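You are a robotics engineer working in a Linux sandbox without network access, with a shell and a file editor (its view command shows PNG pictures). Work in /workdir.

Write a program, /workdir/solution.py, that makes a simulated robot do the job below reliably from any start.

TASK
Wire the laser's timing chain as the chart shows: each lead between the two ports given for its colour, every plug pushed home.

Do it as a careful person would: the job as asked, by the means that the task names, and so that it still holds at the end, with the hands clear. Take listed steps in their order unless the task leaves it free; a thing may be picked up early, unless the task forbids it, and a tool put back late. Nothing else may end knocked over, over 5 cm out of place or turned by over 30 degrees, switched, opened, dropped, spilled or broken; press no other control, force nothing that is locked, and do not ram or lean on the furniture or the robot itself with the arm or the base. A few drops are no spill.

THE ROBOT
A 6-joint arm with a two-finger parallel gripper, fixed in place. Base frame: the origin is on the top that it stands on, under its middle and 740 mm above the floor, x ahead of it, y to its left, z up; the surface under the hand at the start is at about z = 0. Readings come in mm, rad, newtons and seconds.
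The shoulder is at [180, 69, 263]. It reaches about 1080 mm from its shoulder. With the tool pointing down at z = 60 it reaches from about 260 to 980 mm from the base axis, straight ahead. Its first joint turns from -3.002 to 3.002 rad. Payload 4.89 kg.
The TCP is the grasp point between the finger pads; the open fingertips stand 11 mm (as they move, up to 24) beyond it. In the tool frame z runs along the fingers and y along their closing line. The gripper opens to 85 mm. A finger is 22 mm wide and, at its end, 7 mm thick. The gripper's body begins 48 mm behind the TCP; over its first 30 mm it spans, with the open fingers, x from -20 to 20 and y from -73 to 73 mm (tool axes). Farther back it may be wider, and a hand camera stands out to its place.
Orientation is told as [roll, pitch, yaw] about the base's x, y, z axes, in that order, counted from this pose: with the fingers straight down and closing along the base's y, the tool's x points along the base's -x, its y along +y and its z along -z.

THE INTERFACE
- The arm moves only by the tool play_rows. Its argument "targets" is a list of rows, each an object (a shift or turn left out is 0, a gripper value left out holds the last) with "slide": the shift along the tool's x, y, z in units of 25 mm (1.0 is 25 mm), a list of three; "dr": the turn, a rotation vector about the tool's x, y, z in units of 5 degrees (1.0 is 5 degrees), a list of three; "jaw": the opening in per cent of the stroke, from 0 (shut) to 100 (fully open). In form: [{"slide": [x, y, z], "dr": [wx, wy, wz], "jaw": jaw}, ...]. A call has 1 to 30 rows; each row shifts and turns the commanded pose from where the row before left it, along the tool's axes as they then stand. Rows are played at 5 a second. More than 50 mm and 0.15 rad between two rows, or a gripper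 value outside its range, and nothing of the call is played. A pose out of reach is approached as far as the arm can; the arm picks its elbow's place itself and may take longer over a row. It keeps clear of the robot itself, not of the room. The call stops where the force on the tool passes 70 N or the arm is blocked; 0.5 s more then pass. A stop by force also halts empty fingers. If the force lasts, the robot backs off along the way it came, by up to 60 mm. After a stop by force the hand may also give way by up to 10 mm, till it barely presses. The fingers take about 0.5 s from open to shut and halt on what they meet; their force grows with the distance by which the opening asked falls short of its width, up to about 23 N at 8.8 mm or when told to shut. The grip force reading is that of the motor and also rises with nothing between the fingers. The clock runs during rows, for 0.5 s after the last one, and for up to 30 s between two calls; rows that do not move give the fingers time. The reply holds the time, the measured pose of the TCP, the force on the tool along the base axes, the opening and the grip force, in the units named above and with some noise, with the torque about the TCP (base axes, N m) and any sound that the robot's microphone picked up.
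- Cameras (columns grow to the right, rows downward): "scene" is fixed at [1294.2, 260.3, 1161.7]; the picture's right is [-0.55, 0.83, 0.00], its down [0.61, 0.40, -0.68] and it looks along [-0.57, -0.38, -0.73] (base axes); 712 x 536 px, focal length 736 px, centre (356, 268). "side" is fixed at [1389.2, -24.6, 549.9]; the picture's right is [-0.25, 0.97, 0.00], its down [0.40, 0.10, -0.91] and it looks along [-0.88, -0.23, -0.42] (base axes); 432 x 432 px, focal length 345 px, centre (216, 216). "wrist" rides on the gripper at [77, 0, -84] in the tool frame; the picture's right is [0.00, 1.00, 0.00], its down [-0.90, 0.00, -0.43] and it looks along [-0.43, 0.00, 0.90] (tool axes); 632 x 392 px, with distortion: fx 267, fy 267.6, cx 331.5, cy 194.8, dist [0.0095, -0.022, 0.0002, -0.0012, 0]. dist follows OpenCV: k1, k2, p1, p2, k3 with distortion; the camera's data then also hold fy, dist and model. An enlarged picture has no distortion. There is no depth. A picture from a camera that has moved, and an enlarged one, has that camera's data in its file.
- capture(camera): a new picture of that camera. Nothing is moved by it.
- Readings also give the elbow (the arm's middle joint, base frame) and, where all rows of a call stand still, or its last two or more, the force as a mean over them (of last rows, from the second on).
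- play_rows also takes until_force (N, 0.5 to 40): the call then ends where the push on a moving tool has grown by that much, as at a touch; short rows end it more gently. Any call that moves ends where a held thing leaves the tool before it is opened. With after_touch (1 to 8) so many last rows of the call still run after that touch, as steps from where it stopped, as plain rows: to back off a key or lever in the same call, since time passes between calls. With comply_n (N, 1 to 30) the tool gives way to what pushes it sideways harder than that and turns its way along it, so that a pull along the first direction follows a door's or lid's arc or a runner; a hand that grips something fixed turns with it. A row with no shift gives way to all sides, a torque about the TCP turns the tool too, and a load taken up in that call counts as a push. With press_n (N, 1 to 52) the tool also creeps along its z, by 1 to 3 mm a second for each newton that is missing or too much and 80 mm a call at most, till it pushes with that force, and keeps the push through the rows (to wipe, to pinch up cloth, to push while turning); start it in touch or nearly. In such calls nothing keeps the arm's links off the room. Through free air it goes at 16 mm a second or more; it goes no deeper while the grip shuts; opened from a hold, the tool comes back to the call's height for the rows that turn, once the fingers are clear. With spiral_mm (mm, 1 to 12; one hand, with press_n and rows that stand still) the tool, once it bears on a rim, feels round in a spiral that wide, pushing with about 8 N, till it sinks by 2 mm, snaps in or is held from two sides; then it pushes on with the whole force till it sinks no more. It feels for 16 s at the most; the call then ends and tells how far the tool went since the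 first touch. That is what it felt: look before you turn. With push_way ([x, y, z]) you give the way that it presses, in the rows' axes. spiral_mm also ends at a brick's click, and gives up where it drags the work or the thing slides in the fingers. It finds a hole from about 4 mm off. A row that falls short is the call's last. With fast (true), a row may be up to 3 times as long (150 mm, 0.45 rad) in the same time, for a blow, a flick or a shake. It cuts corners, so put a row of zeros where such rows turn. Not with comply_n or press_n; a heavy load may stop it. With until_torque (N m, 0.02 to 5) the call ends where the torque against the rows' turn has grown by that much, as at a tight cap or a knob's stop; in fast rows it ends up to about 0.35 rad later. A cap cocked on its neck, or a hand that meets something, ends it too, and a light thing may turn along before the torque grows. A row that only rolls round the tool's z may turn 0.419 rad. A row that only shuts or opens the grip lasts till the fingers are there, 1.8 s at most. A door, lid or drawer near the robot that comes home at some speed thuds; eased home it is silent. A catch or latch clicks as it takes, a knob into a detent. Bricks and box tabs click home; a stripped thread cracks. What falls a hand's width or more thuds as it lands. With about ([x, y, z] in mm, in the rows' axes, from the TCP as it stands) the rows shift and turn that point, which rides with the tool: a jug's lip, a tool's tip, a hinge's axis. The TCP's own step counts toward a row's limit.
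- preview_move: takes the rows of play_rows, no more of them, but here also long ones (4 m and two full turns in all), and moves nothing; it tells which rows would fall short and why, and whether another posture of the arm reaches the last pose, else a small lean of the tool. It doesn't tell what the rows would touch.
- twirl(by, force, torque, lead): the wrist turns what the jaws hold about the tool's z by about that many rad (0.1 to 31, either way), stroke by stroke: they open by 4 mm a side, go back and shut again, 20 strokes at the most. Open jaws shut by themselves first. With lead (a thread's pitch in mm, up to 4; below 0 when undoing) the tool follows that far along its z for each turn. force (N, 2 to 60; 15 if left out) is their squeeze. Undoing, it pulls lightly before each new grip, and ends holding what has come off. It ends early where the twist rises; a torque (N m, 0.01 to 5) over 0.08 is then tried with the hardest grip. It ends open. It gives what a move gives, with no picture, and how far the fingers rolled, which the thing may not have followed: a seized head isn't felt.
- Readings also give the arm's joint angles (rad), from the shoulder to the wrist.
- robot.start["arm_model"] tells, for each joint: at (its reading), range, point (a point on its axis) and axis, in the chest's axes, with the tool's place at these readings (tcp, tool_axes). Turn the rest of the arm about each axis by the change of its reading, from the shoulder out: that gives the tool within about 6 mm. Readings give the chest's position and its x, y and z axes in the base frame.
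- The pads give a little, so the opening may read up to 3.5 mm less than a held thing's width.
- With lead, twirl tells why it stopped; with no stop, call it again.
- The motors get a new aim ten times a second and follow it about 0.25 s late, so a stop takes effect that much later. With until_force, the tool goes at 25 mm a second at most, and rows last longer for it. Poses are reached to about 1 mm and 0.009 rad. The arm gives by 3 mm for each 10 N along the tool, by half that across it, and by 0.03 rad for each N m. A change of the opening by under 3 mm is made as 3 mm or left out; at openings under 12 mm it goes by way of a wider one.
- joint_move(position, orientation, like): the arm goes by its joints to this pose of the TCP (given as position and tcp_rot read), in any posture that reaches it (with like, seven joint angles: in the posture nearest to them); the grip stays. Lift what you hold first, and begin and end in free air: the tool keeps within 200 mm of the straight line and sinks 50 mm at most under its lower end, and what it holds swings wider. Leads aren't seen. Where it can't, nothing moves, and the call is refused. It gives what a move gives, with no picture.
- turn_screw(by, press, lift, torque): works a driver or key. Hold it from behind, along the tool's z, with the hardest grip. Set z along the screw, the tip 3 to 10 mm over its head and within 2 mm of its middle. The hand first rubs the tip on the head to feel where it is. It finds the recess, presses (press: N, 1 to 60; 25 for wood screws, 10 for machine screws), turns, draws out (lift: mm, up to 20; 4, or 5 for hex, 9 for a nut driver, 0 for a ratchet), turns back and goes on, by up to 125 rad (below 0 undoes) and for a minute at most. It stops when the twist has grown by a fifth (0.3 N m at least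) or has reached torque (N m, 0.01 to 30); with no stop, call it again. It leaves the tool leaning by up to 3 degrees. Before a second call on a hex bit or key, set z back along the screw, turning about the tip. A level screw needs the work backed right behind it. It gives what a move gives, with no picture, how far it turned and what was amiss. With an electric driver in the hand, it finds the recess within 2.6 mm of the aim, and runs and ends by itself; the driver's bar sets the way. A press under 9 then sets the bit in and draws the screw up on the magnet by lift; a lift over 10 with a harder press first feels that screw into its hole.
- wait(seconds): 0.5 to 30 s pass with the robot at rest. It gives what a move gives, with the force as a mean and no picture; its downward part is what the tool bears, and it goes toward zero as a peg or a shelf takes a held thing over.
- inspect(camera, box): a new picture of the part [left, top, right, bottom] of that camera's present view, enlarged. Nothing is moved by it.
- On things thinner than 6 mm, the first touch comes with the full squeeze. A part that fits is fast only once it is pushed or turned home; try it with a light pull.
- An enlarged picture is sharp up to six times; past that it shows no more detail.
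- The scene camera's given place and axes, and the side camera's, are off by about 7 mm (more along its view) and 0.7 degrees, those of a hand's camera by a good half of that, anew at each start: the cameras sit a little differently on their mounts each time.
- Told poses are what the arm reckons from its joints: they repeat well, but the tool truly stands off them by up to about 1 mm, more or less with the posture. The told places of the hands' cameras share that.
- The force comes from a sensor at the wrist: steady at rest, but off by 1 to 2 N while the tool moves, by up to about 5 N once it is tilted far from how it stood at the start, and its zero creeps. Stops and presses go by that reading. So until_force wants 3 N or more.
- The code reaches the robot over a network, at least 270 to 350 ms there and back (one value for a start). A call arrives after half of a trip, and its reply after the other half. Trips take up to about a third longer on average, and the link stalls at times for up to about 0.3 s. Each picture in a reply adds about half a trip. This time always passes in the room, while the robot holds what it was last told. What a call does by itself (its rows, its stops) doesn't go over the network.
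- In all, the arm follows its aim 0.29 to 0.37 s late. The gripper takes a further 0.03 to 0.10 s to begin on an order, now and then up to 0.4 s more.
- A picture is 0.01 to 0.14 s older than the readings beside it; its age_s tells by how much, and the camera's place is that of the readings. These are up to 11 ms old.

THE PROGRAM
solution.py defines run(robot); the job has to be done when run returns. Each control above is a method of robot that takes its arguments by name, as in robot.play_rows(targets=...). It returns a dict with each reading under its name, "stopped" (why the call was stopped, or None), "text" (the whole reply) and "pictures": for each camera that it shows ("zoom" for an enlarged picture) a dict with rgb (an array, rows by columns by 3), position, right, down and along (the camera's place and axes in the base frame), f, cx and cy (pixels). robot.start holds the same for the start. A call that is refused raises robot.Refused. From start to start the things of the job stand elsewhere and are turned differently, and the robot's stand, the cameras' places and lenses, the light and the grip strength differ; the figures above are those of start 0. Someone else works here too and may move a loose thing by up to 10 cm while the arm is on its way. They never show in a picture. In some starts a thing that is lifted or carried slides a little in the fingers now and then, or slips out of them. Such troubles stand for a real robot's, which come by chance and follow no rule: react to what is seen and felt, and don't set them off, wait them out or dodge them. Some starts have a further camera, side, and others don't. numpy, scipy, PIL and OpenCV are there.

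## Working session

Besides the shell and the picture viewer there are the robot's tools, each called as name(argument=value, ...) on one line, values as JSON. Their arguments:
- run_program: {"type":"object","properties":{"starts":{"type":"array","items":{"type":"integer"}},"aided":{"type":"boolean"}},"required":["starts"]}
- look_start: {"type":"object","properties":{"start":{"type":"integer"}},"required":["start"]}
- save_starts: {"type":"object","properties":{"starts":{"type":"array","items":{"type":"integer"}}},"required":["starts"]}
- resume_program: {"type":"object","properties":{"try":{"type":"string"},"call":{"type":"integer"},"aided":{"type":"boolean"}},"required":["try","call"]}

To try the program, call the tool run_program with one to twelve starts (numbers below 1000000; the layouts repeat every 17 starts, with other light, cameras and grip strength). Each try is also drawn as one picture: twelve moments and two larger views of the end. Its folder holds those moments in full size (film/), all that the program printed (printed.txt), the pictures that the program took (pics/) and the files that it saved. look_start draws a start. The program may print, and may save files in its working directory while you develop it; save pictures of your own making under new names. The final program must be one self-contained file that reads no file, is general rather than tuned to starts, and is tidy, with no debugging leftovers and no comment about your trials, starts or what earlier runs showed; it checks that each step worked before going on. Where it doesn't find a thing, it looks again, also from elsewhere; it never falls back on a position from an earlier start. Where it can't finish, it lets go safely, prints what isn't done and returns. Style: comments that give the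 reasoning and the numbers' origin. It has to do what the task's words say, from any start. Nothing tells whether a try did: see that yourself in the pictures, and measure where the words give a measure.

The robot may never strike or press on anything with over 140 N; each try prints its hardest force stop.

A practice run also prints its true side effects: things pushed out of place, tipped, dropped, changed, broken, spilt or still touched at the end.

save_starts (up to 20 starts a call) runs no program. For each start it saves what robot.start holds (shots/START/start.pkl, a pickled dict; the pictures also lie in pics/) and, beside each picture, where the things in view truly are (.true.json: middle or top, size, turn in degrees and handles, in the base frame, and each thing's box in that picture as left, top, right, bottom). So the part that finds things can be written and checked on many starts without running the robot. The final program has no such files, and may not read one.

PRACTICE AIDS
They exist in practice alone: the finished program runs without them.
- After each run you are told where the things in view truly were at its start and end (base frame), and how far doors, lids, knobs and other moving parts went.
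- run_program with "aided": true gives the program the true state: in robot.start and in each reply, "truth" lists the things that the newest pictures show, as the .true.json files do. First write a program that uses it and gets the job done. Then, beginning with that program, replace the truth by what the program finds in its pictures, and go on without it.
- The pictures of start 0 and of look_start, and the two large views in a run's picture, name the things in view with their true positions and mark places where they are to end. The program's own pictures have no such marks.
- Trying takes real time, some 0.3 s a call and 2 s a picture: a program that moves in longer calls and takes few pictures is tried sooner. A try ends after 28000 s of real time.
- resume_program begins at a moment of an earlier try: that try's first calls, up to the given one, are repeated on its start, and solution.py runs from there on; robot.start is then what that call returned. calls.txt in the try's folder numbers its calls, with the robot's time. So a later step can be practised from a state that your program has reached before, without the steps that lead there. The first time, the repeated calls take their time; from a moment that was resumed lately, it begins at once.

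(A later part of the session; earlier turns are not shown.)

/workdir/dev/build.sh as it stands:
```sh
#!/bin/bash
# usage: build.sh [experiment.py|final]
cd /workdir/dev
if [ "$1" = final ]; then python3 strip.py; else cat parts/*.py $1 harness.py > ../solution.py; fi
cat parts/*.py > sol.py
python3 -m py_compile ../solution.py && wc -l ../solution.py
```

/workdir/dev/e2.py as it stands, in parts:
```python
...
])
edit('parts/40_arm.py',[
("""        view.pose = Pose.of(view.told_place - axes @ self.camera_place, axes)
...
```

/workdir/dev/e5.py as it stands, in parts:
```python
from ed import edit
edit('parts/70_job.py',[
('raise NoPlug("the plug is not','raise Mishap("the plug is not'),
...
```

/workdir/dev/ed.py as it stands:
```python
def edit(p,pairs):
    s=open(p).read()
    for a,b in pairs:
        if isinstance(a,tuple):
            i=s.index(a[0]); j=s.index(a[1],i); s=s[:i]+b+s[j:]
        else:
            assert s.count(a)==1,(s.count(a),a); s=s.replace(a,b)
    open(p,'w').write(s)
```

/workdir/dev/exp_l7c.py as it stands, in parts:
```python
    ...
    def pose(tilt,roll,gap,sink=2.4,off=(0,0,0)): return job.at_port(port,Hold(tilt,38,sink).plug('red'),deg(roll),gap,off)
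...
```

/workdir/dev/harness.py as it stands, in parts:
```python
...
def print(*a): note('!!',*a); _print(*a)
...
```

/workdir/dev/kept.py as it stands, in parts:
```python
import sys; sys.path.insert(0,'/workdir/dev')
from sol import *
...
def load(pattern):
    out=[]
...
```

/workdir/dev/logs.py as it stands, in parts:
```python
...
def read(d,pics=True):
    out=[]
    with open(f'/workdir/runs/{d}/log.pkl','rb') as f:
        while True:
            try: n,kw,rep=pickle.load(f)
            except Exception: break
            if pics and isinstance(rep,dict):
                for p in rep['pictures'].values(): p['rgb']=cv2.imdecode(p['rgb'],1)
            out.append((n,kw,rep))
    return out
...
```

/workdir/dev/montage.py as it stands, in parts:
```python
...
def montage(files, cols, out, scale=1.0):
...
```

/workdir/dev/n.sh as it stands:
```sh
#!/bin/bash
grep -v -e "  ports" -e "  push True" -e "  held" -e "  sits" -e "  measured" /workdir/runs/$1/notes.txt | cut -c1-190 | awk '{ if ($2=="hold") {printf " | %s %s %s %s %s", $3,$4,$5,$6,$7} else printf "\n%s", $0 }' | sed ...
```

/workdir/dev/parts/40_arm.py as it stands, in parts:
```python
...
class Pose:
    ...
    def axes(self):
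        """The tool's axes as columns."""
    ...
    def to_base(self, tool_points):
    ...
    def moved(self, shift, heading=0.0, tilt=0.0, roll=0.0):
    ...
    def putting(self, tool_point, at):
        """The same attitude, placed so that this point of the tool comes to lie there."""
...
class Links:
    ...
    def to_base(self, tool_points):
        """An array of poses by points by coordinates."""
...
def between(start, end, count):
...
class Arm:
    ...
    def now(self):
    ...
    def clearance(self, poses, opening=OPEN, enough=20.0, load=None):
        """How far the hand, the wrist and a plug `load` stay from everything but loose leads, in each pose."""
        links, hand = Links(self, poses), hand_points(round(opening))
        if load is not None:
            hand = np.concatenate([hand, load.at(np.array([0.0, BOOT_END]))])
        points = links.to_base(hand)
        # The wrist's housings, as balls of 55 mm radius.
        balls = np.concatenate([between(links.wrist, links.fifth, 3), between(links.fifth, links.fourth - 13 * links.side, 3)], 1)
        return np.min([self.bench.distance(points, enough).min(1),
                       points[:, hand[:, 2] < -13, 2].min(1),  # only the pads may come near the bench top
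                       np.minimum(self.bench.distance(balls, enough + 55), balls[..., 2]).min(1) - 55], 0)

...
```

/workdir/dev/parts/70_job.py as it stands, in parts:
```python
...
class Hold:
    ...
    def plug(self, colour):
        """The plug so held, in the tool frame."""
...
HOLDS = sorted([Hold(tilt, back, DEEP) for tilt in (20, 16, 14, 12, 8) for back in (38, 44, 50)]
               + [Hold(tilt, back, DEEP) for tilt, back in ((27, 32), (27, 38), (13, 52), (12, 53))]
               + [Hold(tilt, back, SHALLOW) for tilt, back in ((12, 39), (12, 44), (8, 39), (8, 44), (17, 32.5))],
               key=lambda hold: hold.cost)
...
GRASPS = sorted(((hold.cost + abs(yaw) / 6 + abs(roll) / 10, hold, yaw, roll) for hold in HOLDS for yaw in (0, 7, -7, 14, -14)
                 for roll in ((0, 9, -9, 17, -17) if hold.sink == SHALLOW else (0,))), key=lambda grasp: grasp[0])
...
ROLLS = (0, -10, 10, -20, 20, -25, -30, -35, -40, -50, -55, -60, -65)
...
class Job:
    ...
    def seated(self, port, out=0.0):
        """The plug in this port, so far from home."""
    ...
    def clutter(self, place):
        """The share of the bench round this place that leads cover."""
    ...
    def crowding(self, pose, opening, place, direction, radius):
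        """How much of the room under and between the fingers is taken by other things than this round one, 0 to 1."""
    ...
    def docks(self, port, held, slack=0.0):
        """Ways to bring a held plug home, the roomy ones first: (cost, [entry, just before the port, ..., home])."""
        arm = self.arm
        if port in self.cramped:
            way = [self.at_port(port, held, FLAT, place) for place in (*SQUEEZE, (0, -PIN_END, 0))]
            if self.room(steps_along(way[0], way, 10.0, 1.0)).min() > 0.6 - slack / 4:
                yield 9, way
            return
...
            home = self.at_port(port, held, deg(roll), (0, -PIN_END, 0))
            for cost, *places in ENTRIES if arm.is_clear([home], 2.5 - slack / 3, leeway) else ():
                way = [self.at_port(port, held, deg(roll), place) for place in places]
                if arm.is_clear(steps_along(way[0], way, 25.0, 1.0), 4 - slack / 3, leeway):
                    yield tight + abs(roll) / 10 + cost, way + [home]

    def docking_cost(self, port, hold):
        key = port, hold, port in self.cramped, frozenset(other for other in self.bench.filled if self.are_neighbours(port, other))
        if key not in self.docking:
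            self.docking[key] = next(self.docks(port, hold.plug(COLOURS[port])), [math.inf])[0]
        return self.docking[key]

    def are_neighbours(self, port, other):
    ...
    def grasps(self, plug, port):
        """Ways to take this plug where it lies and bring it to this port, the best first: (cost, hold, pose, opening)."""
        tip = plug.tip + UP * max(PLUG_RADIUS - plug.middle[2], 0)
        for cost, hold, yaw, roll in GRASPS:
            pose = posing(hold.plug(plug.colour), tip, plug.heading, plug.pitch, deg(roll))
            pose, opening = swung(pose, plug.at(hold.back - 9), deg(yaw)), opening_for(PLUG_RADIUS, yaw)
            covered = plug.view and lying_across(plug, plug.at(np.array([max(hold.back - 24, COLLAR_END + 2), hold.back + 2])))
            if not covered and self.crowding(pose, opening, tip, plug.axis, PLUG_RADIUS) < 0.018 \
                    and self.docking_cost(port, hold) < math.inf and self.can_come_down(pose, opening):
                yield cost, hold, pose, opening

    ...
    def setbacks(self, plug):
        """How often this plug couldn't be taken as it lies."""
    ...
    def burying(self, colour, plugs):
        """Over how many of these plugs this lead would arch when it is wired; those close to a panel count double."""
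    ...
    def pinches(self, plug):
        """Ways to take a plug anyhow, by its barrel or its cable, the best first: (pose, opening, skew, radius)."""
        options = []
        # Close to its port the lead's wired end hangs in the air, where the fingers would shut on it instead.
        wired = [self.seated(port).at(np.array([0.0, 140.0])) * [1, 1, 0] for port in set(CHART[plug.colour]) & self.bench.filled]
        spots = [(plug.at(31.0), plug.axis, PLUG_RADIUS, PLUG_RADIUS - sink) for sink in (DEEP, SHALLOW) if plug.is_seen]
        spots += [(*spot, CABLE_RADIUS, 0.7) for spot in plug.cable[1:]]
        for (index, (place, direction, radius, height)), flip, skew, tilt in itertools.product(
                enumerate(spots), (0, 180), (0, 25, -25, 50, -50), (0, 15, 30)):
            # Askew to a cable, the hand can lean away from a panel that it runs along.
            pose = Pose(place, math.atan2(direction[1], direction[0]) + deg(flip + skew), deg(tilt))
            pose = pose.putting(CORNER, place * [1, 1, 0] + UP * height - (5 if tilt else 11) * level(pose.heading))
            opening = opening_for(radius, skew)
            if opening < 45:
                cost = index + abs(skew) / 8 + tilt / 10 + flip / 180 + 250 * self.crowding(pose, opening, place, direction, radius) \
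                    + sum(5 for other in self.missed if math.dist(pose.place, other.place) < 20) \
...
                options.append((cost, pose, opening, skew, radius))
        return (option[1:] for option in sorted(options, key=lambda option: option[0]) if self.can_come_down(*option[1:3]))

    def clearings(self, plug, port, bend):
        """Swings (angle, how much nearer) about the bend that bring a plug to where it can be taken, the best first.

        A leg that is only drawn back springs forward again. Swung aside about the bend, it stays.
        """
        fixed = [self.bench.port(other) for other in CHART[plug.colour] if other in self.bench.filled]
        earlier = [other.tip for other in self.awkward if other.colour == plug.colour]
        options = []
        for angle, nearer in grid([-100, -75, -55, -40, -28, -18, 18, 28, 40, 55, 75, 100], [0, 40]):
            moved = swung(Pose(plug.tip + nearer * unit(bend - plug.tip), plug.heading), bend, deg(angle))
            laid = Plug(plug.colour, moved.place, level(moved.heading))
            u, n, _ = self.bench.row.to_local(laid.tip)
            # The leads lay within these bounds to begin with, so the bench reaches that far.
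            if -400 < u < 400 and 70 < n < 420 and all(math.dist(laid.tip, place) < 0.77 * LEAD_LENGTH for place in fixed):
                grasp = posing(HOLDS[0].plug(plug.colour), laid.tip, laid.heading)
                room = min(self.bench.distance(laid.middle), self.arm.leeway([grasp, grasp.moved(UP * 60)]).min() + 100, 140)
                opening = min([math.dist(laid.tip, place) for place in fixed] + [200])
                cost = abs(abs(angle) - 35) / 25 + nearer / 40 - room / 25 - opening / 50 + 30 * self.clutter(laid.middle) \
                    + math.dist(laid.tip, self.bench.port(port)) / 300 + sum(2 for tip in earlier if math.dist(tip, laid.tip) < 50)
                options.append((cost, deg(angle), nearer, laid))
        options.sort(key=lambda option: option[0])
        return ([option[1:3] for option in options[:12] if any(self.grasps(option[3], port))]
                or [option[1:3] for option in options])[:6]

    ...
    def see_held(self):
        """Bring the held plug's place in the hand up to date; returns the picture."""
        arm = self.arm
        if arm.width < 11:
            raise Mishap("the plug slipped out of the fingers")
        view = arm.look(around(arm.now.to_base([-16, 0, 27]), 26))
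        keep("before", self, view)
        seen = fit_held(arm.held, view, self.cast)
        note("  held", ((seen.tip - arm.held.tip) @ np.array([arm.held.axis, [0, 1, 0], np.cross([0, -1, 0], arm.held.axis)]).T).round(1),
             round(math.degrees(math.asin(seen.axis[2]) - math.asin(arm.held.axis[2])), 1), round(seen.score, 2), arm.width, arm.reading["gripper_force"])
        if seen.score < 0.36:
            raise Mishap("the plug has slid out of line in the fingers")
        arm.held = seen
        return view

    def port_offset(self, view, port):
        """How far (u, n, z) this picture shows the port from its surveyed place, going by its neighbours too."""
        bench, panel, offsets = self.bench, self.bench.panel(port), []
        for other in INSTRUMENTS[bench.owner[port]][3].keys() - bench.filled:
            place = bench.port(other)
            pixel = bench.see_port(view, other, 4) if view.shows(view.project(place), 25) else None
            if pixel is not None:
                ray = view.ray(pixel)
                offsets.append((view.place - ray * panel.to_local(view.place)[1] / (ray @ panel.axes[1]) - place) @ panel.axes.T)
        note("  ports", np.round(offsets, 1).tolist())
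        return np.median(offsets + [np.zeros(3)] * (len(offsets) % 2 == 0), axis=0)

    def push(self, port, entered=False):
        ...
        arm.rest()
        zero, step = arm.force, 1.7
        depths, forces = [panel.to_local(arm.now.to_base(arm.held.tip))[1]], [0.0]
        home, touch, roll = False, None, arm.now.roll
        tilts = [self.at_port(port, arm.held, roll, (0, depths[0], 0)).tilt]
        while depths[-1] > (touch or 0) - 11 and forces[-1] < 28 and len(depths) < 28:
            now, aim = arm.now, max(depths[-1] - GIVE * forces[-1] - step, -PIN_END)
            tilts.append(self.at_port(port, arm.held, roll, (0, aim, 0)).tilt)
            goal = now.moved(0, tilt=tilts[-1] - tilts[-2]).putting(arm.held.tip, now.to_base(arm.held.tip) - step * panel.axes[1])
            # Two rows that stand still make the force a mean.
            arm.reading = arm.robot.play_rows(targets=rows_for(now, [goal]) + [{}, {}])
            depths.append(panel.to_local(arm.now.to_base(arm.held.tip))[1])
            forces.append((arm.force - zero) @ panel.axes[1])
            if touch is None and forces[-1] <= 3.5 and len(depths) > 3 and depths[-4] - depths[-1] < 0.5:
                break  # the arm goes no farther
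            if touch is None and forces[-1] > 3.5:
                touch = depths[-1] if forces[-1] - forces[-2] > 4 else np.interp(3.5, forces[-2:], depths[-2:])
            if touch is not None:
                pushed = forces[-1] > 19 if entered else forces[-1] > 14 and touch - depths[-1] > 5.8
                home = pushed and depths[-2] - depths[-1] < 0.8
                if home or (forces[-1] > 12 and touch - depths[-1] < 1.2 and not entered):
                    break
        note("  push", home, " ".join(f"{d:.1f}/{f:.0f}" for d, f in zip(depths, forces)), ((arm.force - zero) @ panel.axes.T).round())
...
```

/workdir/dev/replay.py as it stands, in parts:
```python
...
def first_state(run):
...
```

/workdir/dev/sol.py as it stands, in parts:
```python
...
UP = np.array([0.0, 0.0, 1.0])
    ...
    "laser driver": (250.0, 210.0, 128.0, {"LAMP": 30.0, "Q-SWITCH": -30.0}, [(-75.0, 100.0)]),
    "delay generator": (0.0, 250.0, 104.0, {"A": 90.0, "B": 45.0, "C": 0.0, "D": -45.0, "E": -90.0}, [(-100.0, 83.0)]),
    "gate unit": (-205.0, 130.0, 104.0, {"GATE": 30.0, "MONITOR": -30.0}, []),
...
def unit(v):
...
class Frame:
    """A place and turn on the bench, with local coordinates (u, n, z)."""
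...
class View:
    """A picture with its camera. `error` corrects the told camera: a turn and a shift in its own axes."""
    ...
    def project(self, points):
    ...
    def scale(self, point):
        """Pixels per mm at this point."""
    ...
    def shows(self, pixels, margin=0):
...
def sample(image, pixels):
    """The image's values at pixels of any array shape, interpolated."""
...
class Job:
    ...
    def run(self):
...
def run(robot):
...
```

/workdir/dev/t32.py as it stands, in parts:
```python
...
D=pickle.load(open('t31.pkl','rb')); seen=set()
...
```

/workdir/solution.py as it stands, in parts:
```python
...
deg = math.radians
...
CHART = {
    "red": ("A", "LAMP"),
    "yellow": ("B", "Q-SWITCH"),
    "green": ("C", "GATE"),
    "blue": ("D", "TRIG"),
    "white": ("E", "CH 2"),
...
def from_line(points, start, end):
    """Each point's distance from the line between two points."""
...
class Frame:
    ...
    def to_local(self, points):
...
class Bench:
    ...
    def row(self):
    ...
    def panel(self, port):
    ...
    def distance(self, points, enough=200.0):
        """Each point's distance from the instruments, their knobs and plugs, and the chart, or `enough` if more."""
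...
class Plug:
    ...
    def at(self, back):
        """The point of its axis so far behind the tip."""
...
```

```bash
cd /workdir/dev; awk '/blue TRIG/{f=1} /== (white|orange|green)/{f=0} f' /workdir/runs/036_start89/notes.txt | grep -v -e sits -e measured -e ports | sed -e 's/Hold(tilt=//' | cut -c1-165 | head -90
```

```text
[348] == blue TRIG [-258.  196.] 147 0.95 
[349]   laying [-259.  194.   28.] to [  4. 202.  30.] -75 1 skew 25 r 6.5 set()
[359] == blue TRIG [ 29. 195.] 81 0.98 
[364]   hold 20, back=38, sink=5.5) 0 0
[372]   held [ 0.6 -0.4  0.6] 0.6 0.58 12.9 23.7
[374]   start [ 0.1  2.7 -0.8] [ 0.6  3.  -0.6] 0.0 [4.7 4.7] None False
[402]   push False 2.8/0 0.9/-0 -0.5/-0 -1.6/3 -2.7/5 -3.9/9 -5.2/9 -6.2/12 -7.0/15 -10.1/9 -10.1/9 -10.1/9 -10.1/9 -10.1/9 -10.1/9 -10.2/9 -10.2/9 -10.2/9 -10.2/9 -
[405]   held [-0.1  0.2 -0.3] 0.4 0.56 12.9 24.0
[406]   start [ 1.4  4.7 -1. ] [ 0.6  3.  -0.6] 0.0 [3.9 3.7] None False
[411]   push False 4.7/0 3.1/0 3.1/0 3.1/0 3.1/0 [ 0.  0. -0.]
[414]   held [ 0.1 -0.1 -0.4] 1.1 0.55 12.9 23.5
[415]   start [ 0.8  6.7 -1.1] [ 0.6  3.  -0.6] 0.0 [0.3 2.3] None True
[420]   push False 6.7/0 5.7/-0 5.7/-0 5.7/-0 5.7/-0 [ 0. -0.  0.]
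[423]   held [ 0.6  0.  -0.3] -0.4 0.57 12.9 23.8
[424]   start [-0.1  5.1 -0.3] [ 0.6  3.  -0.6] 0.0 [-1.3  2.6] None True
[428]   push False 5.1/0 5.1/-0 5.1/-0 5.1/-0 [ 0. -0. -0.]
[431]   held [0. 0. 0.] 0.0 0.57 12.9 24.4
[432]   start [-0.1  5.1 -0.3] [ 0.6  3.  -0.6] 0.0 [2.6 2.6] None True
[436]   push False 5.1/0 5.1/0 5.1/-0 5.1/0 [0. 0. 0.]
[439]   held [0. 0. 0.] 0.0 0.57 12.9 23.8
[440]   start [-0.1  5.1 -0.3] [ 0.6  3.  -0.6] 0.0 [-1.   2.6] None False
[444]   push False 5.1/0 5.1/-0 5.1/-0 5.1/-0 [ 0. -0. -0.]
[447]   held [0. 0. 0.] 0.0 0.57 12.9 23.5
[451] !! blue lead to TRIG: the plug doesn't go into the port
[457] == blue TRIG [-227.  116.] 12 0.98 
[462]   hold 20, back=38, sink=5.5) 0 0
[470]   held [ 0.5 -0.4  0.1] 1.0 0.57 12.9 23.9
[472]   start [0.7 2.9 0.2] [ 0.9  3.  -0.5] 0.0 [4.6 3.6] None False
[500]   push False 3.0/0 1.2/0 -0.5/-0 -2.0/2 -2.9/4 -4.7/7 -5.6/10 -6.2/13 -6.3/14 -6.3/14 -6.3/14 -6.4/14 -6.4/14 -6.4/14 -6.4/13 -6.4/13 -6.4/13 -6.4/13 -6.4/13 -
[503]   held [-0.1  0.1 -1.3] 2.1 0.54 12.9 23.8
[504]   start [ 1.2  6.  -0.1] [ 0.9  3.  -0.5] 0.0 [-5.8  3.3] None True
[510]   push False 6.0/0 5.1/-0 2.6/0 2.6/1 2.6/1 2.6/1 [ 0.  1. -0.]
[513]   held [ 1.3  0.  -0.6] 0.4 0.55 12.9 24.1
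[514]   start [ 0.9  5.4 -0.5] [ 0.9  3.  -0.5] 0.0 [-4.8  3. ] None False
[521]   push False 5.4/0 3.6/-0 1.7/0 0.3/0 0.3/0 0.3/0 0.3/0 [0. 0. 0.]
[524]   held [ 0.3 -0.1 -0.2] 0.0 0.56 12.9 24.1
[525]   start [ 0.1  4.3 -0.3] [ 0.9  3.  -0.5] 0.0 [-8.8  3.2] None True
[531]   push False 4.3/0 2.8/0 0.8/0 0.8/-0 0.8/-0 0.8/-0 [ 0. -0.  0.]
[534]   held [0. 0. 0.] 0.0 0.56 12.9 24.2
[535]   start [ 0.3  4.  -0.7] [ 0.9  3.  -0.5] 0.0 [-4.9  3.5] None False
[541]   push False 4.0/0 3.2/-0 1.0/0 1.0/0 1.0/0 1.0/0 [-0.  0.  0.]
[544]   held [0. 0. 0.] 0.0 0.57 12.9 24.0
[545]   start [ 0.3  4.1 -0.8] [ 0.9  3.  -0.5] 0.0 [-8.4  3.5] None False
[551]   push False 4.1/0 3.0/0 0.8/0 0.8/0 0.8/0 0.8/0 [-0.  0. -0.]
[554]   held [0. 0. 0.] 0.0 0.58 12.9 24.2
[558] !! blue lead to TRIG: the plug doesn't go into the port
[566] == blue TRIG [-226.  117.] 18 0.99 
[572]   hold 20, back=38, sink=5.5) 0 0
[581]   held [ 0.5 -0.4  0.3] 0.8 0.58 12.9 24.1
[602] !! blue lead to TRIG: the port can't be reached with the plug held so
[610] == blue TRIG [-227.  113.] 18 0.98 
[615]   hold 20, back=38, sink=5.5) 0 0
[624]   held [ 0.5 -0.4  0. ] 1.3 0.58 12.9 24.0
[643] !! blue lead to TRIG: the port can't be reached with the plug held so
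[667] == blue TRIG [-225.   26.] -12 0.97 
[680]   laying [-216.   89.   25.] to [-248.  193.   27.] -40 1 skew 0 r 2.0 set()
[686] !! blue lead to TRIG: the lead is caught
[693] == blue TRIG [-232.   67.] -9 0.98 
[699]   hold 20, back=38, sink=5.5) 0 0
[706]   held [ 0.5 -0.4 -0.2] 1.7 0.58 12.9 23.7
[721] !! blue lead to TRIG: the port can't be reached with the plug held so
[746] == blue TRIG [-196.   26.] 15 0.94 
[747]   laying [-207.   68.   25.] to [-254.  163.   27.] -40 1 skew -25 r 2.0 set()
[761] == blue TRIG [-292.   66.] -24 0.95 
[769]   hold 20, back=38, sink=5.5) -14 0
[790] !! blue lead to TRIG: the port can't be reached with the plug held so
[799] == blue TRIG [-292.   67.] -27 0.97 
[807]   hold 20, back=38, sink=5.5) -14 0
[815]   held [ 2.2 -0.4  0.1] 0.6 0.51 12.9 23.8
[817]   start [0.2 2.6 0.5] [0. 3. 0.] 0.0 [1.9 2.7] None False
[845]   push False 2.7/0 1.6/0 -0.5/0 -1.2/2 -2.6/5 -3.2/8 -4.3/10 -5.5/14 -5.5/14 -5.5/14 -5.5/14 -5.5/14 -5.5/14 -5.5/13 -5.6/13 -5.6/13 -5.5/13 -5.5/13 -5.5/13 -5
[848]   held [ 1.4  0.2 -0.5] -0.8 0.53 12.9 23.5
[849]   start [-0.3  3.3 -0.1] [0. 3. 0.] 0.0 [3.9 3.2] None False
[860]   push True 3.3/0 1.2/1 0.0/0 -1.5/3 -2.4/5 -2.9/8 -4.2/10 -5.2/14 -8.0/11 -9.6/12 -9.7/19 [ 3. 19.  4.]
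```

```bash
cd /workdir/dev; cat > t44.py <<'E'
import glob,re,os,collections
C=collections.defaultdict(list)
for d in sorted(glob.glob('/workdir/runs/0[23]*')):
    n=int(d.split('start')[1]); run=d.split('/')[-1]
    if n%17 not in (2,4,7) or not os.path.exists(d+'/notes.txt') or int(run[:3])<27: continue
    for blk in open(d+'/notes.txt').read().split('] == ')[1:]:
        head=blk.split('[')[0].strip(); m=re.search(r'Hold\(tilt=(\d+), back=([\d.]+), sink=([\d.]+)',blk)
        if m and ('TRIG' in head or 'CH 2' in head):
            f=re.search(r'!! .*?: (.*)',blk); C[n%17,head[head.index(' ')+1:],m[1],m[2],m[3][:3]].append(run[1:3]+':'+(f[1][4:18] if f else 'ok%d'%blk.count('push False')))
for k in sorted(C): print(k,C[k])
E
python3 t44.py; cat t15.py
```

```text
(2, 'CH 2', '20', '38', '5.5') ['35:lead is caught', "35:plug doesn't g", '35:ok0', '36:ok0', '36:ok0']
(2, 'CH 2', '8', '38', '5.5') ['36:ok0']
(2, 'CH 2', '8', '44', '5.5') ['27:ok0', '29:ok1', "35:port can't be ", '35:lead is caught', '35:lead is caught', "35:port can't be ", "35:port can't be ", "35:port can't be ", "35:port can't be ", "35:port can't be "]
(2, 'TRIG', '12', '53', '5.5') ['27:ok0', '29:ok0', '35:ok0', '35:ok0', '36:ok0', '36:ok0', '36:ok0']
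(4, 'CH 2', '20', '38', '5.5') ['27:ok0', '29:ok0', '30:ok0', '30:ok0', '30:ok0', '30:ok0', '35:ok0', '35:ok0', '36:ok0', '36:ok0', '36:ok0']
(4, 'TRIG', '12', '53', '5.5') ['30:ok0']
(4, 'TRIG', '13', '52', '5.5') ['36:ok0']
(4, 'TRIG', '14', '50', '5.5') ['30:ok0']
(4, 'TRIG', '16', '44', '5.5') ['35:ok0', '36:ok0']
(4, 'TRIG', '16', '50', '5.5') ['27:ok0', '29:ok0', '30:ok0', '30:ok0']
(4, 'TRIG', '20', '38', '5.5') ['35:ok0', '36:plug slipped o', "36:plug doesn't g", "36:port can't be ", "36:plug doesn't g", "36:plug doesn't g", "36:port can't be ", "36:port can't be ", "36:port can't be ", "36:port can't be ", '36:ok1']
(7, 'CH 2', '16', '44', '5.5') ['34:ok0', '36:ok0']
(7, 'CH 2', '20', '38', '5.5') ['34:ok0', '34:ok0', '35:ok0', '36:ok0']
(7, 'TRIG', '17', '32.5', '2.4') ['35:ok2', '35:ok0', '36:ok1', '36:ok0']
(7, 'TRIG', '18', '32.5', '3.2') ['34:ok0', "34:port can't be ", '34:ok0', '34:ok0']
"""offline: docks for all layouts"""
from sol import *
import sol,pickle,time,logs
sol.note=lambda *a: print(*a)
np.set_printoptions(precision=1,suppress=True,linewidth=200)
class R: start=logs.read('021_start5')[0][2]
for L,(tx,ty,t) in {0:(100,-455,0),1:(100,-405,0),3:(95,-423,0),8:(101,-386,0),11:(48,-431,0),2:(51,-355,0),4:(-145,-286,-45)}.items():
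    arm=Arm(R); arm.bench=Bench(Frame(tx,ty,deg(t)).shifted(445)); job=Job(arm,arm.bench); t0=time.time(); print(L,end=' '); job.plan_order()
    for port in('TRIG',):
        print('   ',port,job.cramped,[(h.tilt,h.back,h.sink<DEEP,round(math.degrees(d[1][-1].roll)),d[0]) for h in HOLDS for d in itertools.islice(job.docks(port,h.plug('red')),1)][:6],round(time.time()-t0,1))
```

```bash
cd /workdir/dev; cat > e6.py <<'E'
from ed import edit
edit('parts/70_job.py',[
("""        for (tight, leeway), roll in itertools.product(((0, 6), (3, 1), (4, -slack)), ROLLS):
""","""        # A push is aimed 4 mm past home, as the arm gives; so a way with less leeway than 6 mm is a last resort.
        for (tight, leeway), roll in itertools.product(((0, 6), (6, 1), (8, -slack)), ROLLS):
"""),
("        for cost, hold, yaw, roll in GRASPS:\n","        for cost, hold, yaw, roll in sorted(GRASPS, key=lambda grasp: grasp[0] + self.docking_cost(port, grasp[1])):\n"),
("""            if touch is None and forces[-1] <= 3.5 and len(depths) > 3 and depths[-4] - depths[-1] < 0.5:
                break  # the arm goes no farther
""","""            if len(depths) > 3 and depths[-4] - depths[-1] < 0.5 and forces[-1] - forces[-4] < 1.5:
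                home = touch is not None and touch - depths[-1] > 7  # the arm goes no farther
                break
"""),
])
E
python3 e6.py; ./build.sh empty.py; cat > t45.py <<'E'
from replay import *
import time
for run in ['036_start89','036_start53','036_start92','036_start90','029_start368','024_start0','024_start3']:
    t=time.time(); job=first_state(run); print(run,{p:w for p,w in job.waits.items() if w},job.cramped,round(time.time()-t,1))
    for port,f in (('TRIG',()),('CH 2',('TRIG',)),('CH 1',('TRIG','CH 2')),('MONITOR',('CH 1','GATE'))):
        job.bench.filled=set(f); t=time.time(); hs=sorted(HOLDS,key=lambda h:h.cost+job.docking_cost(port,h))
        print('   ',port,[(h.tilt,h.back,job.docking_cost(port,h)) for h in hs[:4]],round(time.time()-t,1))
E
python3 t45.py; awk '/white E/{f=1} /CH 2/{f=0} f' /workdir/runs/036_start53/notes.txt | cut -c1-150 | head -12;  grep -B4 "slid out" /workdir/runs/036_start90/notes.txt | cut -c1-150; grep -h survey /workdir/runs/036*/notes.txt
```

```text
1942 ../solution.py
036_start89 {'CH 2': {'TRIG'}, 'CH 1': {'CH 2', 'TRIG'}} set() 6.3
    TRIG [(16, 44, 8.0), (12, 53, 7.0), (14, 50, 9.0), (13, 52, 9.0)] 0.9
    CH 2 [(20, 38, 6.0), (16, 44, 5.0), (27, 38, 6.0), (20, 44, 6.0)] 0.8
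    CH 1 [(20, 38, 3.0), (27, 38, 3.0), (20, 44, 3.0), (16, 38, 4.0)] 0.3
    MONITOR [(20, 38, 1.0), (16, 38, 1.0), (14, 38, 1.0), (27, 38, 1.0)] 0.2
036_start53 {'CH 2': {'TRIG'}} set() 6.7
    TRIG [(12, 53, 14.0), (20, 38, inf), (16, 38, inf), (14, 38, inf)] 0.1
    CH 2 [(16, 44, 6.0), (16, 50, 6.0), (12, 53, 5.0), (14, 50, 6.0)] 1.4
    CH 1 [(14, 38, 2.0), (20, 38, 3.0), (16, 38, 2.5), (8, 44, 1.0)] 0.5
    MONITOR [(20, 38, 1.0), (12, 38, 0.0), (16, 38, 1.0), (8, 38, 0.0)] 0.3
036_start92 {'CH 2': {'TRIG'}, 'CH 1': {'CH 2', 'TRIG'}} {'TRIG'} 12.9
    TRIG [(17, 32.5, 9), (20, 38, inf), (16, 38, inf), (14, 38, inf)] 0.7
    CH 2 [(20, 38, 5.0), (27, 38, 5.0), (20, 44, 5.0), (16, 44, 5.0)] 0.9
    CH 1 [(20, 38, 2.0), (20, 44, 2.0), (16, 44, 2.0), (27, 38, 3.0)] 0.4
    MONITOR [(16, 38, 0.0), (14, 38, 0.0), (20, 38, 1.0), (12, 38, 0.0)] 0.2
036_start90 {} set() 2.9
    TRIG [(20, 38, 2.0), (16, 38, 2.0), (14, 38, 2.0), (20, 44, 2.5)] 0.8
    CH 2 [(20, 38, 1.0), (16, 38, 1.0), (14, 38, 1.0), (12, 38, 1.0)] 0.3
    CH 1 [(14, 38, 0.0), (20, 38, 1.0), (12, 38, 0.0), (16, 38, 1.0)] 0.3
    MONITOR [(20, 38, 0.0), (16, 38, 0.0), (14, 38, 0.0), (27, 38, 0.0)] 0.2
029_start368 {} set() 2.3
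    TRIG [(20, 38, 3.0), (20, 44, 3.0), (27, 38, 3.5), (16, 44, 3.0)] 1.0
    CH 2 [(14, 38, 1.0), (20, 38, 2.0), (16, 38, 2.0), (27, 38, 2.0)] 0.3
    CH 1 [(16, 38, 0.0), (14, 38, 0.0), (20, 38, 1.0), (12, 38, 0.0)] 0.2
    MONITOR [(20, 38, 0.0), (27, 38, 0.0), (20, 44, 0.0), (16, 38, 1.0)] 0.2
024_start0 {} set() 2.3
    TRIG [(20, 38, 1.0), (16, 38, 1.0), (14, 38, 1.5), (16, 44, 1.0)] 0.4
    CH 2 [(20, 38, 0.0), (16, 38, 0.0), (14, 38, 0.0), (12, 38, 0.0)] 0.2
    CH 1 [(20, 38, 0.0), (16, 38, 0.0), (14, 38, 0.0), (27, 38, 0.0)] 0.2
    MONITOR [(20, 38, 0.0), (16, 38, 0.0), (14, 38, 0.0), (27, 38, 0.0)] 0.1
024_start3 {} set() 2.7
    TRIG [(14, 38, 1.0), (20, 38, 2.0), (16, 38, 2.0), (20, 44, 2.0)] 0.7
    CH 2 [(14, 38, 0.0), (20, 38, 1.0), (12, 38, 0.0), (16, 38, 1.0)] 0.3
    CH 1 [(20, 38, 0.0), (16, 38, 0.0), (14, 38, 0.0), (12, 38, 0.0)] 0.2
    MONITOR [(20, 38, 0.0), (16, 38, 0.0), (27, 38, 0.0), (20, 44, 0.0)] 0.2
[224] == white E [-90. 279.] 81 0.89 
[228]   measured [404.5 -74.9   5.7] 1.2 2 [1.   1.   0.77 1.   0.92 1.   1.  ]
[230]   hold Hold(tilt=14, back=38, sink=5.5) 0 0
[251] !! white lead to E: the port can't be reached with the plug held so
[256] == green C [ 88. 323.] -54 0.98 
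[260]   measured [583.  -31.2   5.4] 1.1 2 [1.   1.   1.   1.   0.96 0.93 1.  ]
[260]   hold Hold(tilt=20, back=38, sink=5.5) 0 0
[266]   held [ 0.2  0.5 -0.7] 1.7 0.58 12.8 24.5
[266]   ports [[-0.0, -0.0, 0.0]]
[267]   start [-0.3  3.8 -0.3] [-0.  3.  0.] 0.0 [5. 5.] None False
[279]   push True 3.9/0 1.5/-0 0.3/-0 -1.7/2 -2.7/4 -3.2/5 -4.7/8 -5.2/10 -5.9/13 -9.2/9 -10.4/11 -10.4/15 [ 0. 15. -2.]
[283]   sits C [ 0.3 -0.5 -0.1] [1.   1.   1.   0.92 0.69 1.   1.  ]
[233]   sits D [0. 0. 0.] [0. 0. 0. 0. 0. 0. 0.]
[233]   sits D [-0.  6.  0.] [0. 0. 0. 0. 0. 0. 0.]
[235]   sits D [-0.   0.4  0. ] [0.   0.   0.   0.   0.   0.   0.14]
[235]   sits D [0.  6.3 0. ] [0.   0.   0.   0.   0.08 0.   0.  ]
[235] !! blue lead to D: the plug has slid out of line in the fingers
[27] survey [ 0.   -0.05  0.29] [-2.7 -0.3 -2.4] 38.2 31 0.3 []
[28] survey [ 0.29 -0.01  0.08] [-0.5 -1.2 -0.7] 38.7 31 0.2 []
[27] survey [-0.07 -0.12 -0.27] [1.7 1.5 0.8] 39.2 31 0.2 []
[27] survey [-0.38 -0.12 -0.21] [-3.3 -2.9  9.4] 39.8 31 0.3 []
[27] survey [ 0.38 -0.12  0.33] [1.  2.1 4.4] 39.3 31 0.3 []
[27] survey [ 0.5  -0.48 -0.03] [0.1 2.4 0.5] 39.7 31 0.2 []
[27] survey [-0.24  0.21 -0.2 ] [-2.2  2.9 -7.4] 40.3 31 0.2 []
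[27] survey [-0.05 -0.22  0.04] [-1.8 -0.7 -4.5] 40.4 31 0.2 []
[26] survey [ 0.13 -0.    0.57] [-5.   3.7  2.4] 39.6 31 0.2 []
[26] survey [ 0.01  0.16 -0.06] [-1.5  3.2 -0.5] 39.5 31 0.3 []
```

```bash
cd /workdir/dev; python3 logs.py 036_start53 228 251 | cut -c1-230 | awk 'NR<12 || NR>19'; awk -F'[][]' '$2>=210 && $2<=231' /workdir/runs/036_start90/notes.txt | cut -c1-160
```

```text
228 inspect {'camera': 'wrist', 'box': [225, 108, 424, 231]}
229 preview 3 every row is in reach
230 preview 12 every row is in reach
231 preview 3 every row is in reach
232 play_rows 1 {} t 427.6 [401.0, -74.0, 67.1] [0.002, -0.265, -0.153] F [0.9, 0.3, -0.3] w 18.9  {}
233 play_rows 1 {'until_force': 6.0} t 430.1 [399.7, -74.2, 26.9] [0.002, -0.265, -0.145] F [0.5, 0.5, 0.1] w 18.9  {}
234 play_rows 1 {} t 431.3 [399.7, -74.2, 26.9] [0.002, -0.265, -0.147] F [0.3, 0.2, 0.2] w 12.8  {}
235 play_rows 1 {} t 432.4 [399.6, -74.2, 30.3] [0.002, -0.265, -0.147] F [0.8, 0.3, -1.1] w 12.8  {}
236 preview 13 would fall short: row 1, 2 (row 1: the arm would meet the robot's body; short by 11.0 mm and 0.0 rad; another posture of the arm reaches the last pose)
237 preview 13 would fall short: row 1, 2 (row 1: the arm would meet the robot's body; short by 11.0 mm and 0.0 rad; another posture of the arm reaches the last pose)
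238 preview 13 would fall short: row 1, 2 (row 1: the arm would meet the robot's body; short by 11.0 mm and 0.0 rad; another posture of the arm reaches the last pose)
247 preview 13 would fall short: row 1, 2 (row 1: the arm would meet the robot's body; short by 11.0 mm and 0.0 rad; another posture of the arm reaches the last pose)
248 preview 13 would fall short: row 1, 2 (row 1: the arm would meet the robot's body; short by 11.0 mm and 0.0 rad; another posture of the arm reaches the last pose)
249 preview 13 would fall short: row 1, 2 (row 1: the arm would meet the robot's body; short by 11.0 mm and 0.0 rad; another posture of the arm reaches the last pose)
250 preview 13 would fall short: row 1, 2 (row 1: the arm would meet the robot's body; short by 11.0 mm and 0.0 rad; another posture of the arm reaches the last pose)
[212]   push True 2.7/0 1.1/0 -0.7/1 -1.6/3 -2.5/5 -4.0/8 -4.3/10 -5.3/14 -5.7/16 -9.5/10 -9.5/15 [-2. 15.  3.]
[216]   sits CH 2 [ 0.1 -0.6  0.9] [1.   1.   1.   1.   0.77 0.43 0.86]
[218] == blue D [-139.   67.] 93 0.97 {'orange', 'red'}
[222]   measured [ 404.  -337.1    7.2] 0.3 2 [1.   1.   0.88 0.96 0.73 0.86 0.86]
[222]   hold Hold(tilt=27, back=38, sink=5.5) -14 0
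[228]   held [ 0.1 -0.6  0.3] -0.1 0.36 13.2 33.8
```

```bash
cd /workdir/dev; sed -i 's/seen.score < 0.36/seen.score < 0.33/' parts/70_job.py; ./build.sh final; cat strip.py; awk 'length>128{print FILENAME": "FNR": "length": "substr($0,1,110)}' ../solution.py; python3 -m pyflakes ../solution.py 2>&1 | head
```

```text
1885 ../solution.py
import re,sys,glob
src=''.join(open(f).read() for f in sorted(glob.glob('/workdir/dev/parts/*.py')))
out=[]; depth=0
for line in src.splitlines(True):
    if depth or re.match(r'\s*(note|keep)\(',line):
        depth+=line.count('(')-line.count(')'); continue
    out.append(line)
open('/workdir/solution.py','w').write(''.join(out))
../solution.py: 580: 130:         balls = np.concatenate([between(links.wrist, links.fifth, 3), between(links.fifth, links.fourth - 13 *
../solution.py: 1379: 131:         key = port, hold, port in self.cramped, frozenset(other for other in self.bench.filled if self.are_nei
../solution.py: 1455: 130:                 cost = self.bench.distance(plug.tip, 500) + 0.2 * math.dist(plug.tip, place) + (15 * grasp[0] 
../solution.py: 1540: 130:         wired = [self.seated(port).at(np.array([0.0, 140.0])) * [1, 1, 0] for port in set(CHART[plug.colour]) 
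../solution.py: 1550: 134:                 cost = index + abs(skew) / 8 + tilt / 10 + flip / 180 + 250 * self.crowding(pose, opening, pla
../solution.py: 1574: 131:                     + math.dist(laid.tip, self.bench.port(port)) / 300 + sum(2 for tip in earlier if math.dist
../solution.py: 1676: 129:                 offsets.append((view.place - ray * panel.to_local(view.place)[1] / (ray @ panel.axes[1]) - pla
../solution.py: 1694: 131:             goal = now.moved(0, tilt=tilts[-1] - tilts[-2]).putting(arm.held.tip, now.to_base(arm.held.tip) - 
python3.13: No module named pyflakes
```

```bash
cd /workdir/dev; cat > e7.py <<'E'
from ed import edit
edit('parts/40_arm.py',[
("""        balls = np.concatenate([between(links.wrist, links.fifth, 3), between(links.fifth, links.fourth - 13 * links.side, 3)], 1)
""","""        balls = np.concatenate([between(links.wrist, links.fifth, 3),
                                between(links.fifth, links.fourth - 13 * links.side, 3)], 1)
""")])
edit('parts/70_job.py',[
("""        key = port, hold, port in self.cramped, frozenset(other for other in self.bench.filled if self.are_neighbours(port, other))
""","""        neighbours = frozenset(other for other in self.bench.filled if self.are_neighbours(port, other))
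        key = port, hold, port in self.cramped, neighbours
"""),
("""                cost = self.bench.distance(plug.tip, 500) + 0.2 * math.dist(plug.tip, place) + (15 * grasp[0] if grasp else 200) \\
                    - 900 * any(other in self.bench.filled for other in CHART[plug.colour]) + 250 * covered \\
                    + 110 * self.burying(plug.colour, self.loose) \\
                    + 60 * (self.setbacks(plug) + max(self.failures[plug.colour] - 2, 0))
""","""                cost = (self.bench.distance(plug.tip, 500) + 0.2 * math.dist(plug.tip, place)
                        - 900 * any(other in self.bench.filled for other in CHART[plug.colour])
                        + (15 * grasp[0] if grasp else 200) + 250 * covered + 110 * self.burying(plug.colour, self.loose)
                        + 60 * (self.setbacks(plug) + max(self.failures[plug.colour] - 2, 0)))
"""),
("""        wired = [self.seated(port).at(np.array([0.0, 140.0])) * [1, 1, 0] for port in set(CHART[plug.colour]) & self.bench.filled]
""","""        wired = [self.seated(port).at(np.array([0.0, 140.0])) * [1, 1, 0]
                 for port in CHART[plug.colour] if port in self.bench.filled]
"""),
(("                cost = index + abs(skew) / 8","                options.append((cost, pose, opening, skew, radius))"),
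"""                cost = (index + abs(skew) / 8 + tilt / 10 + flip / 180
                        + 250 * self.crowding(pose, opening, place, direction, radius)
                        + sum(5 for other in self.missed if math.dist(pose.place, other.place) < 20)
                        + sum(10 for ends in wired if from_line(place, *ends) < 40))
"""),
(("                cost = abs(abs(angle) - 35) / 25","                options.append((cost, deg(angle), nearer, laid))"),
"""                cost = (abs(abs(angle) - 35) / 25 + nearer / 40 - room / 25 - opening / 50 + 30 * self.clutter(laid.middle)
                        + math.dist(laid.tip, self.bench.port(port)) / 300
                        + sum(2 for tip in earlier if math.dist(tip, laid.tip) < 50))
"""),
("            # The leads lay within these bounds to begin with, so the bench reaches that far.\n",
 "            # These bounds keep the plug on the free part of the bench, before the row.\n"),
("""                offsets.append((view.place - ray * panel.to_local(view.place)[1] / (ray @ panel.axes[1]) - place) @ panel.axes.T)
""","""                seen = view.place - ray * panel.to_local(view.place)[1] / (ray @ panel.axes[1])
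                offsets.append((seen - place) @ panel.axes.T)
"""),
("""            goal = now.moved(0, tilt=tilts[-1] - tilts[-2]).putting(arm.held.tip, now.to_base(arm.held.tip) - step * panel.axes[1])
""","""            tip = now.to_base(arm.held.tip) - step * panel.axes[1]
            goal = now.moved(0, tilt=tilts[-1] - tilts[-2]).putting(arm.held.tip, tip)
"""),
])
E
python3 e7.py; ./build.sh empty.py; python3 t43.py | tail -2; python3 t45.py | head -2; ./build.sh final;  awk 'length>128' ../solution.py; python3 pic.py 4 0.58 036_start39:2 036_start55:2 036_start58:2 036_start70:2 036_start361:2 036_start92:2 035_start1007:2 029_start368:2
```

```text
1949 ../solution.py
   [-142.  155.   25.] 21 25 2.0 0 0.005
   [-141.  154.   27.] 21 -25 2.0 15 0.0
036_start89 {'CH 2': {'TRIG'}, 'CH 1': {'CH 2', 'TRIG'}} set() 5.7
    TRIG [(16, 44, 8.0), (12, 53, 7.0), (14, 50, 9.0), (13, 52, 9.0)] 0.8
1892 ../solution.py
```

View /workdir/dev/m1.png

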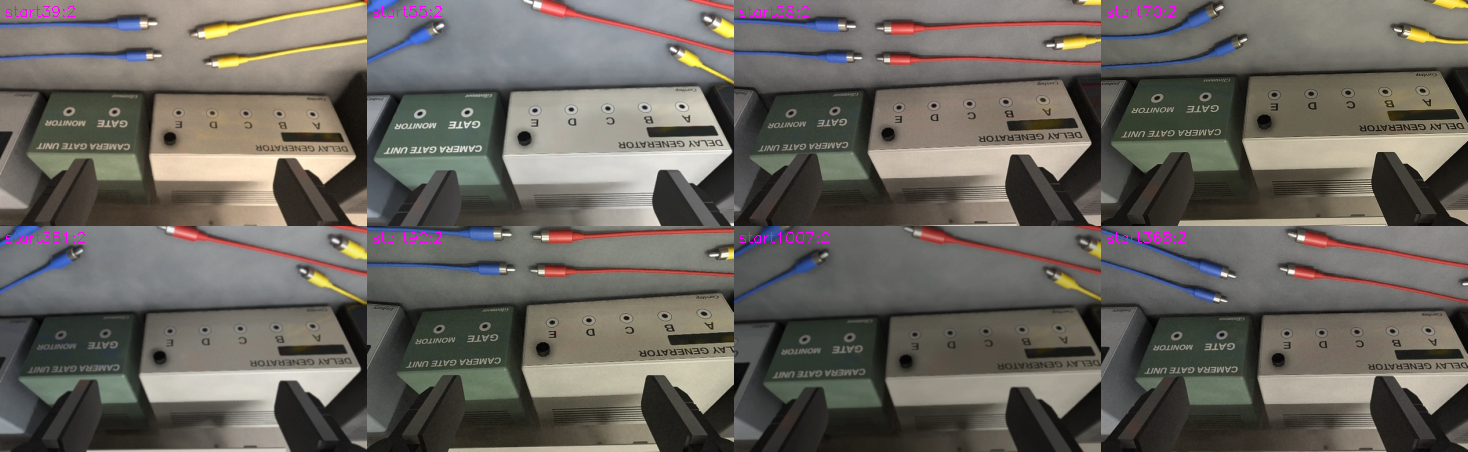

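```bash
cd /workdir/dev; cat > t46.py <<'E'
from t32 import *
import logs
from montage import montage
ims=[]; done=set()
for run in D:
    L=int(run.split('start')[1])%17
    if L in done: continue
    done.add(L)
    with open(f'/workdir/runs/{run}/log.pkl','rb') as f: st=pickle.load(f)[2]
    row=Frame(**D[run]['frames']['delay generator']); best=None
    for name,p in st['pictures'].items():
        if name=='wrist': continue
        v=View(dict(p,rgb=cv2.imdecode(p['rgb'],1))); c=row.to_base([-50,-150,250]); nrm=row.axes[1]*.8+UP*.6
        q=v.scale(c)*(unit(v.place-c)@nrm)*v.shows(v.project(c))
        if best is None or q>best[0]: best=q,v
    v=best[1]; s,u=np.mgrid[330:-30:-1.5,260:-360:-1.75]
    P=row.to_base(np.stack([u,-85-s*math.sin(deg(38)),165+s*math.cos(deg(38))],-1)); im=sample(v.rgb,v.project(P))[...,::-1].copy(); cv2.putText(im,run[4:],(4,16),0,0.5,(255,0,255),1); ims.append(im)
montage(ims[:16],4,'m1.png'); print(len(ims))
E
python3 t46.py
```

```text
17
```

View /workdir/dev/m1.png

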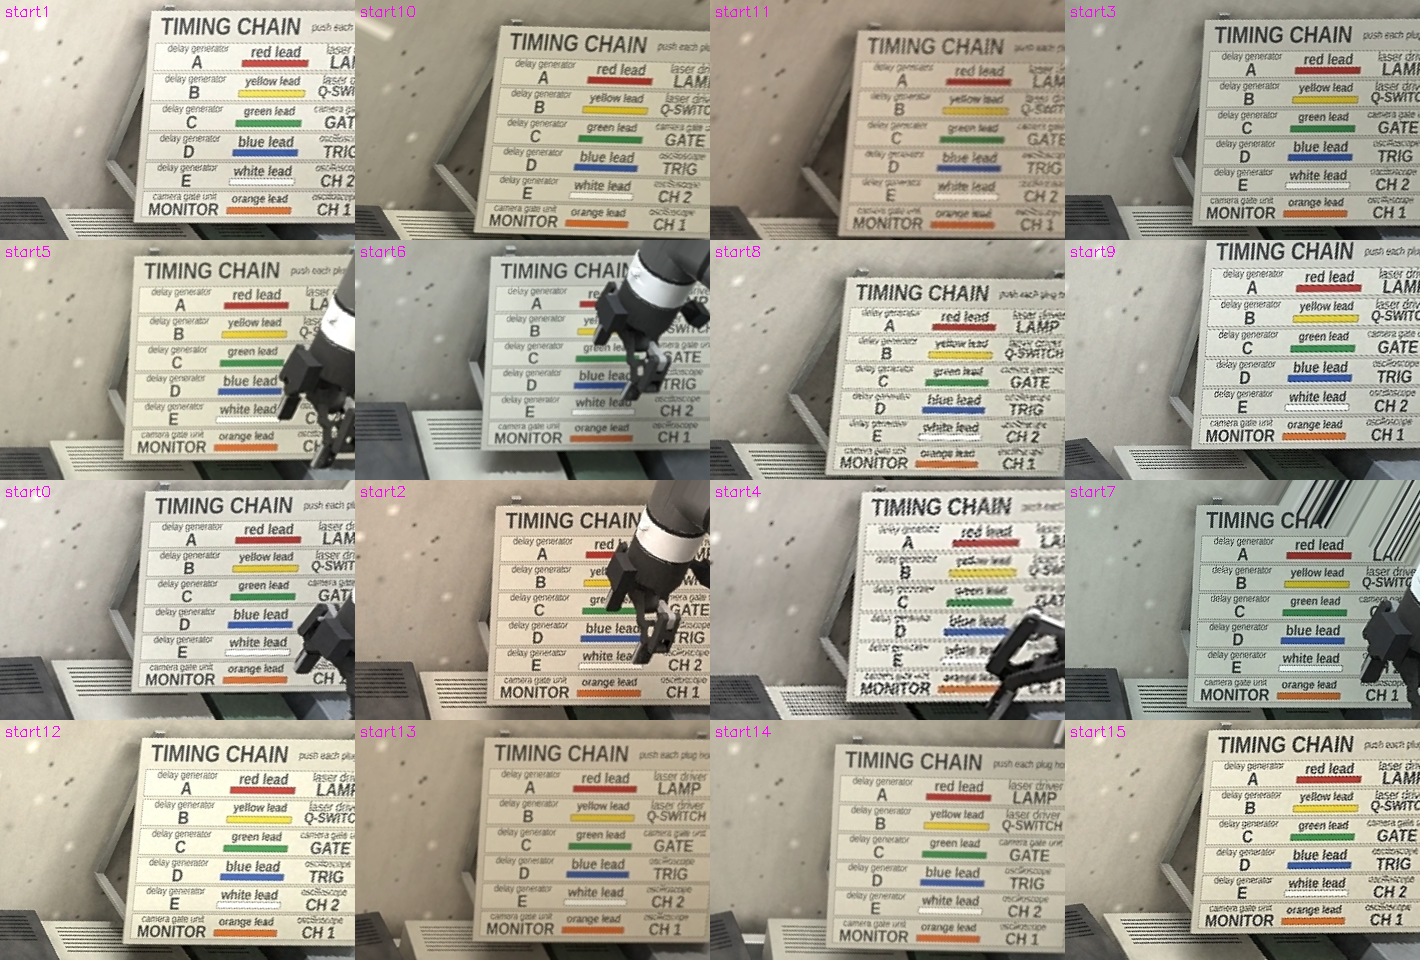

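```bash
cd /workdir/dev; mkdir -p old/parts_v33; cp parts/*.py old/parts_v33/; cp ../solution.py old/final_v33.py; grep -c -e "note(" -e "keep(" -e pickle -e "open(" ../solution.py
```

```text
0
```

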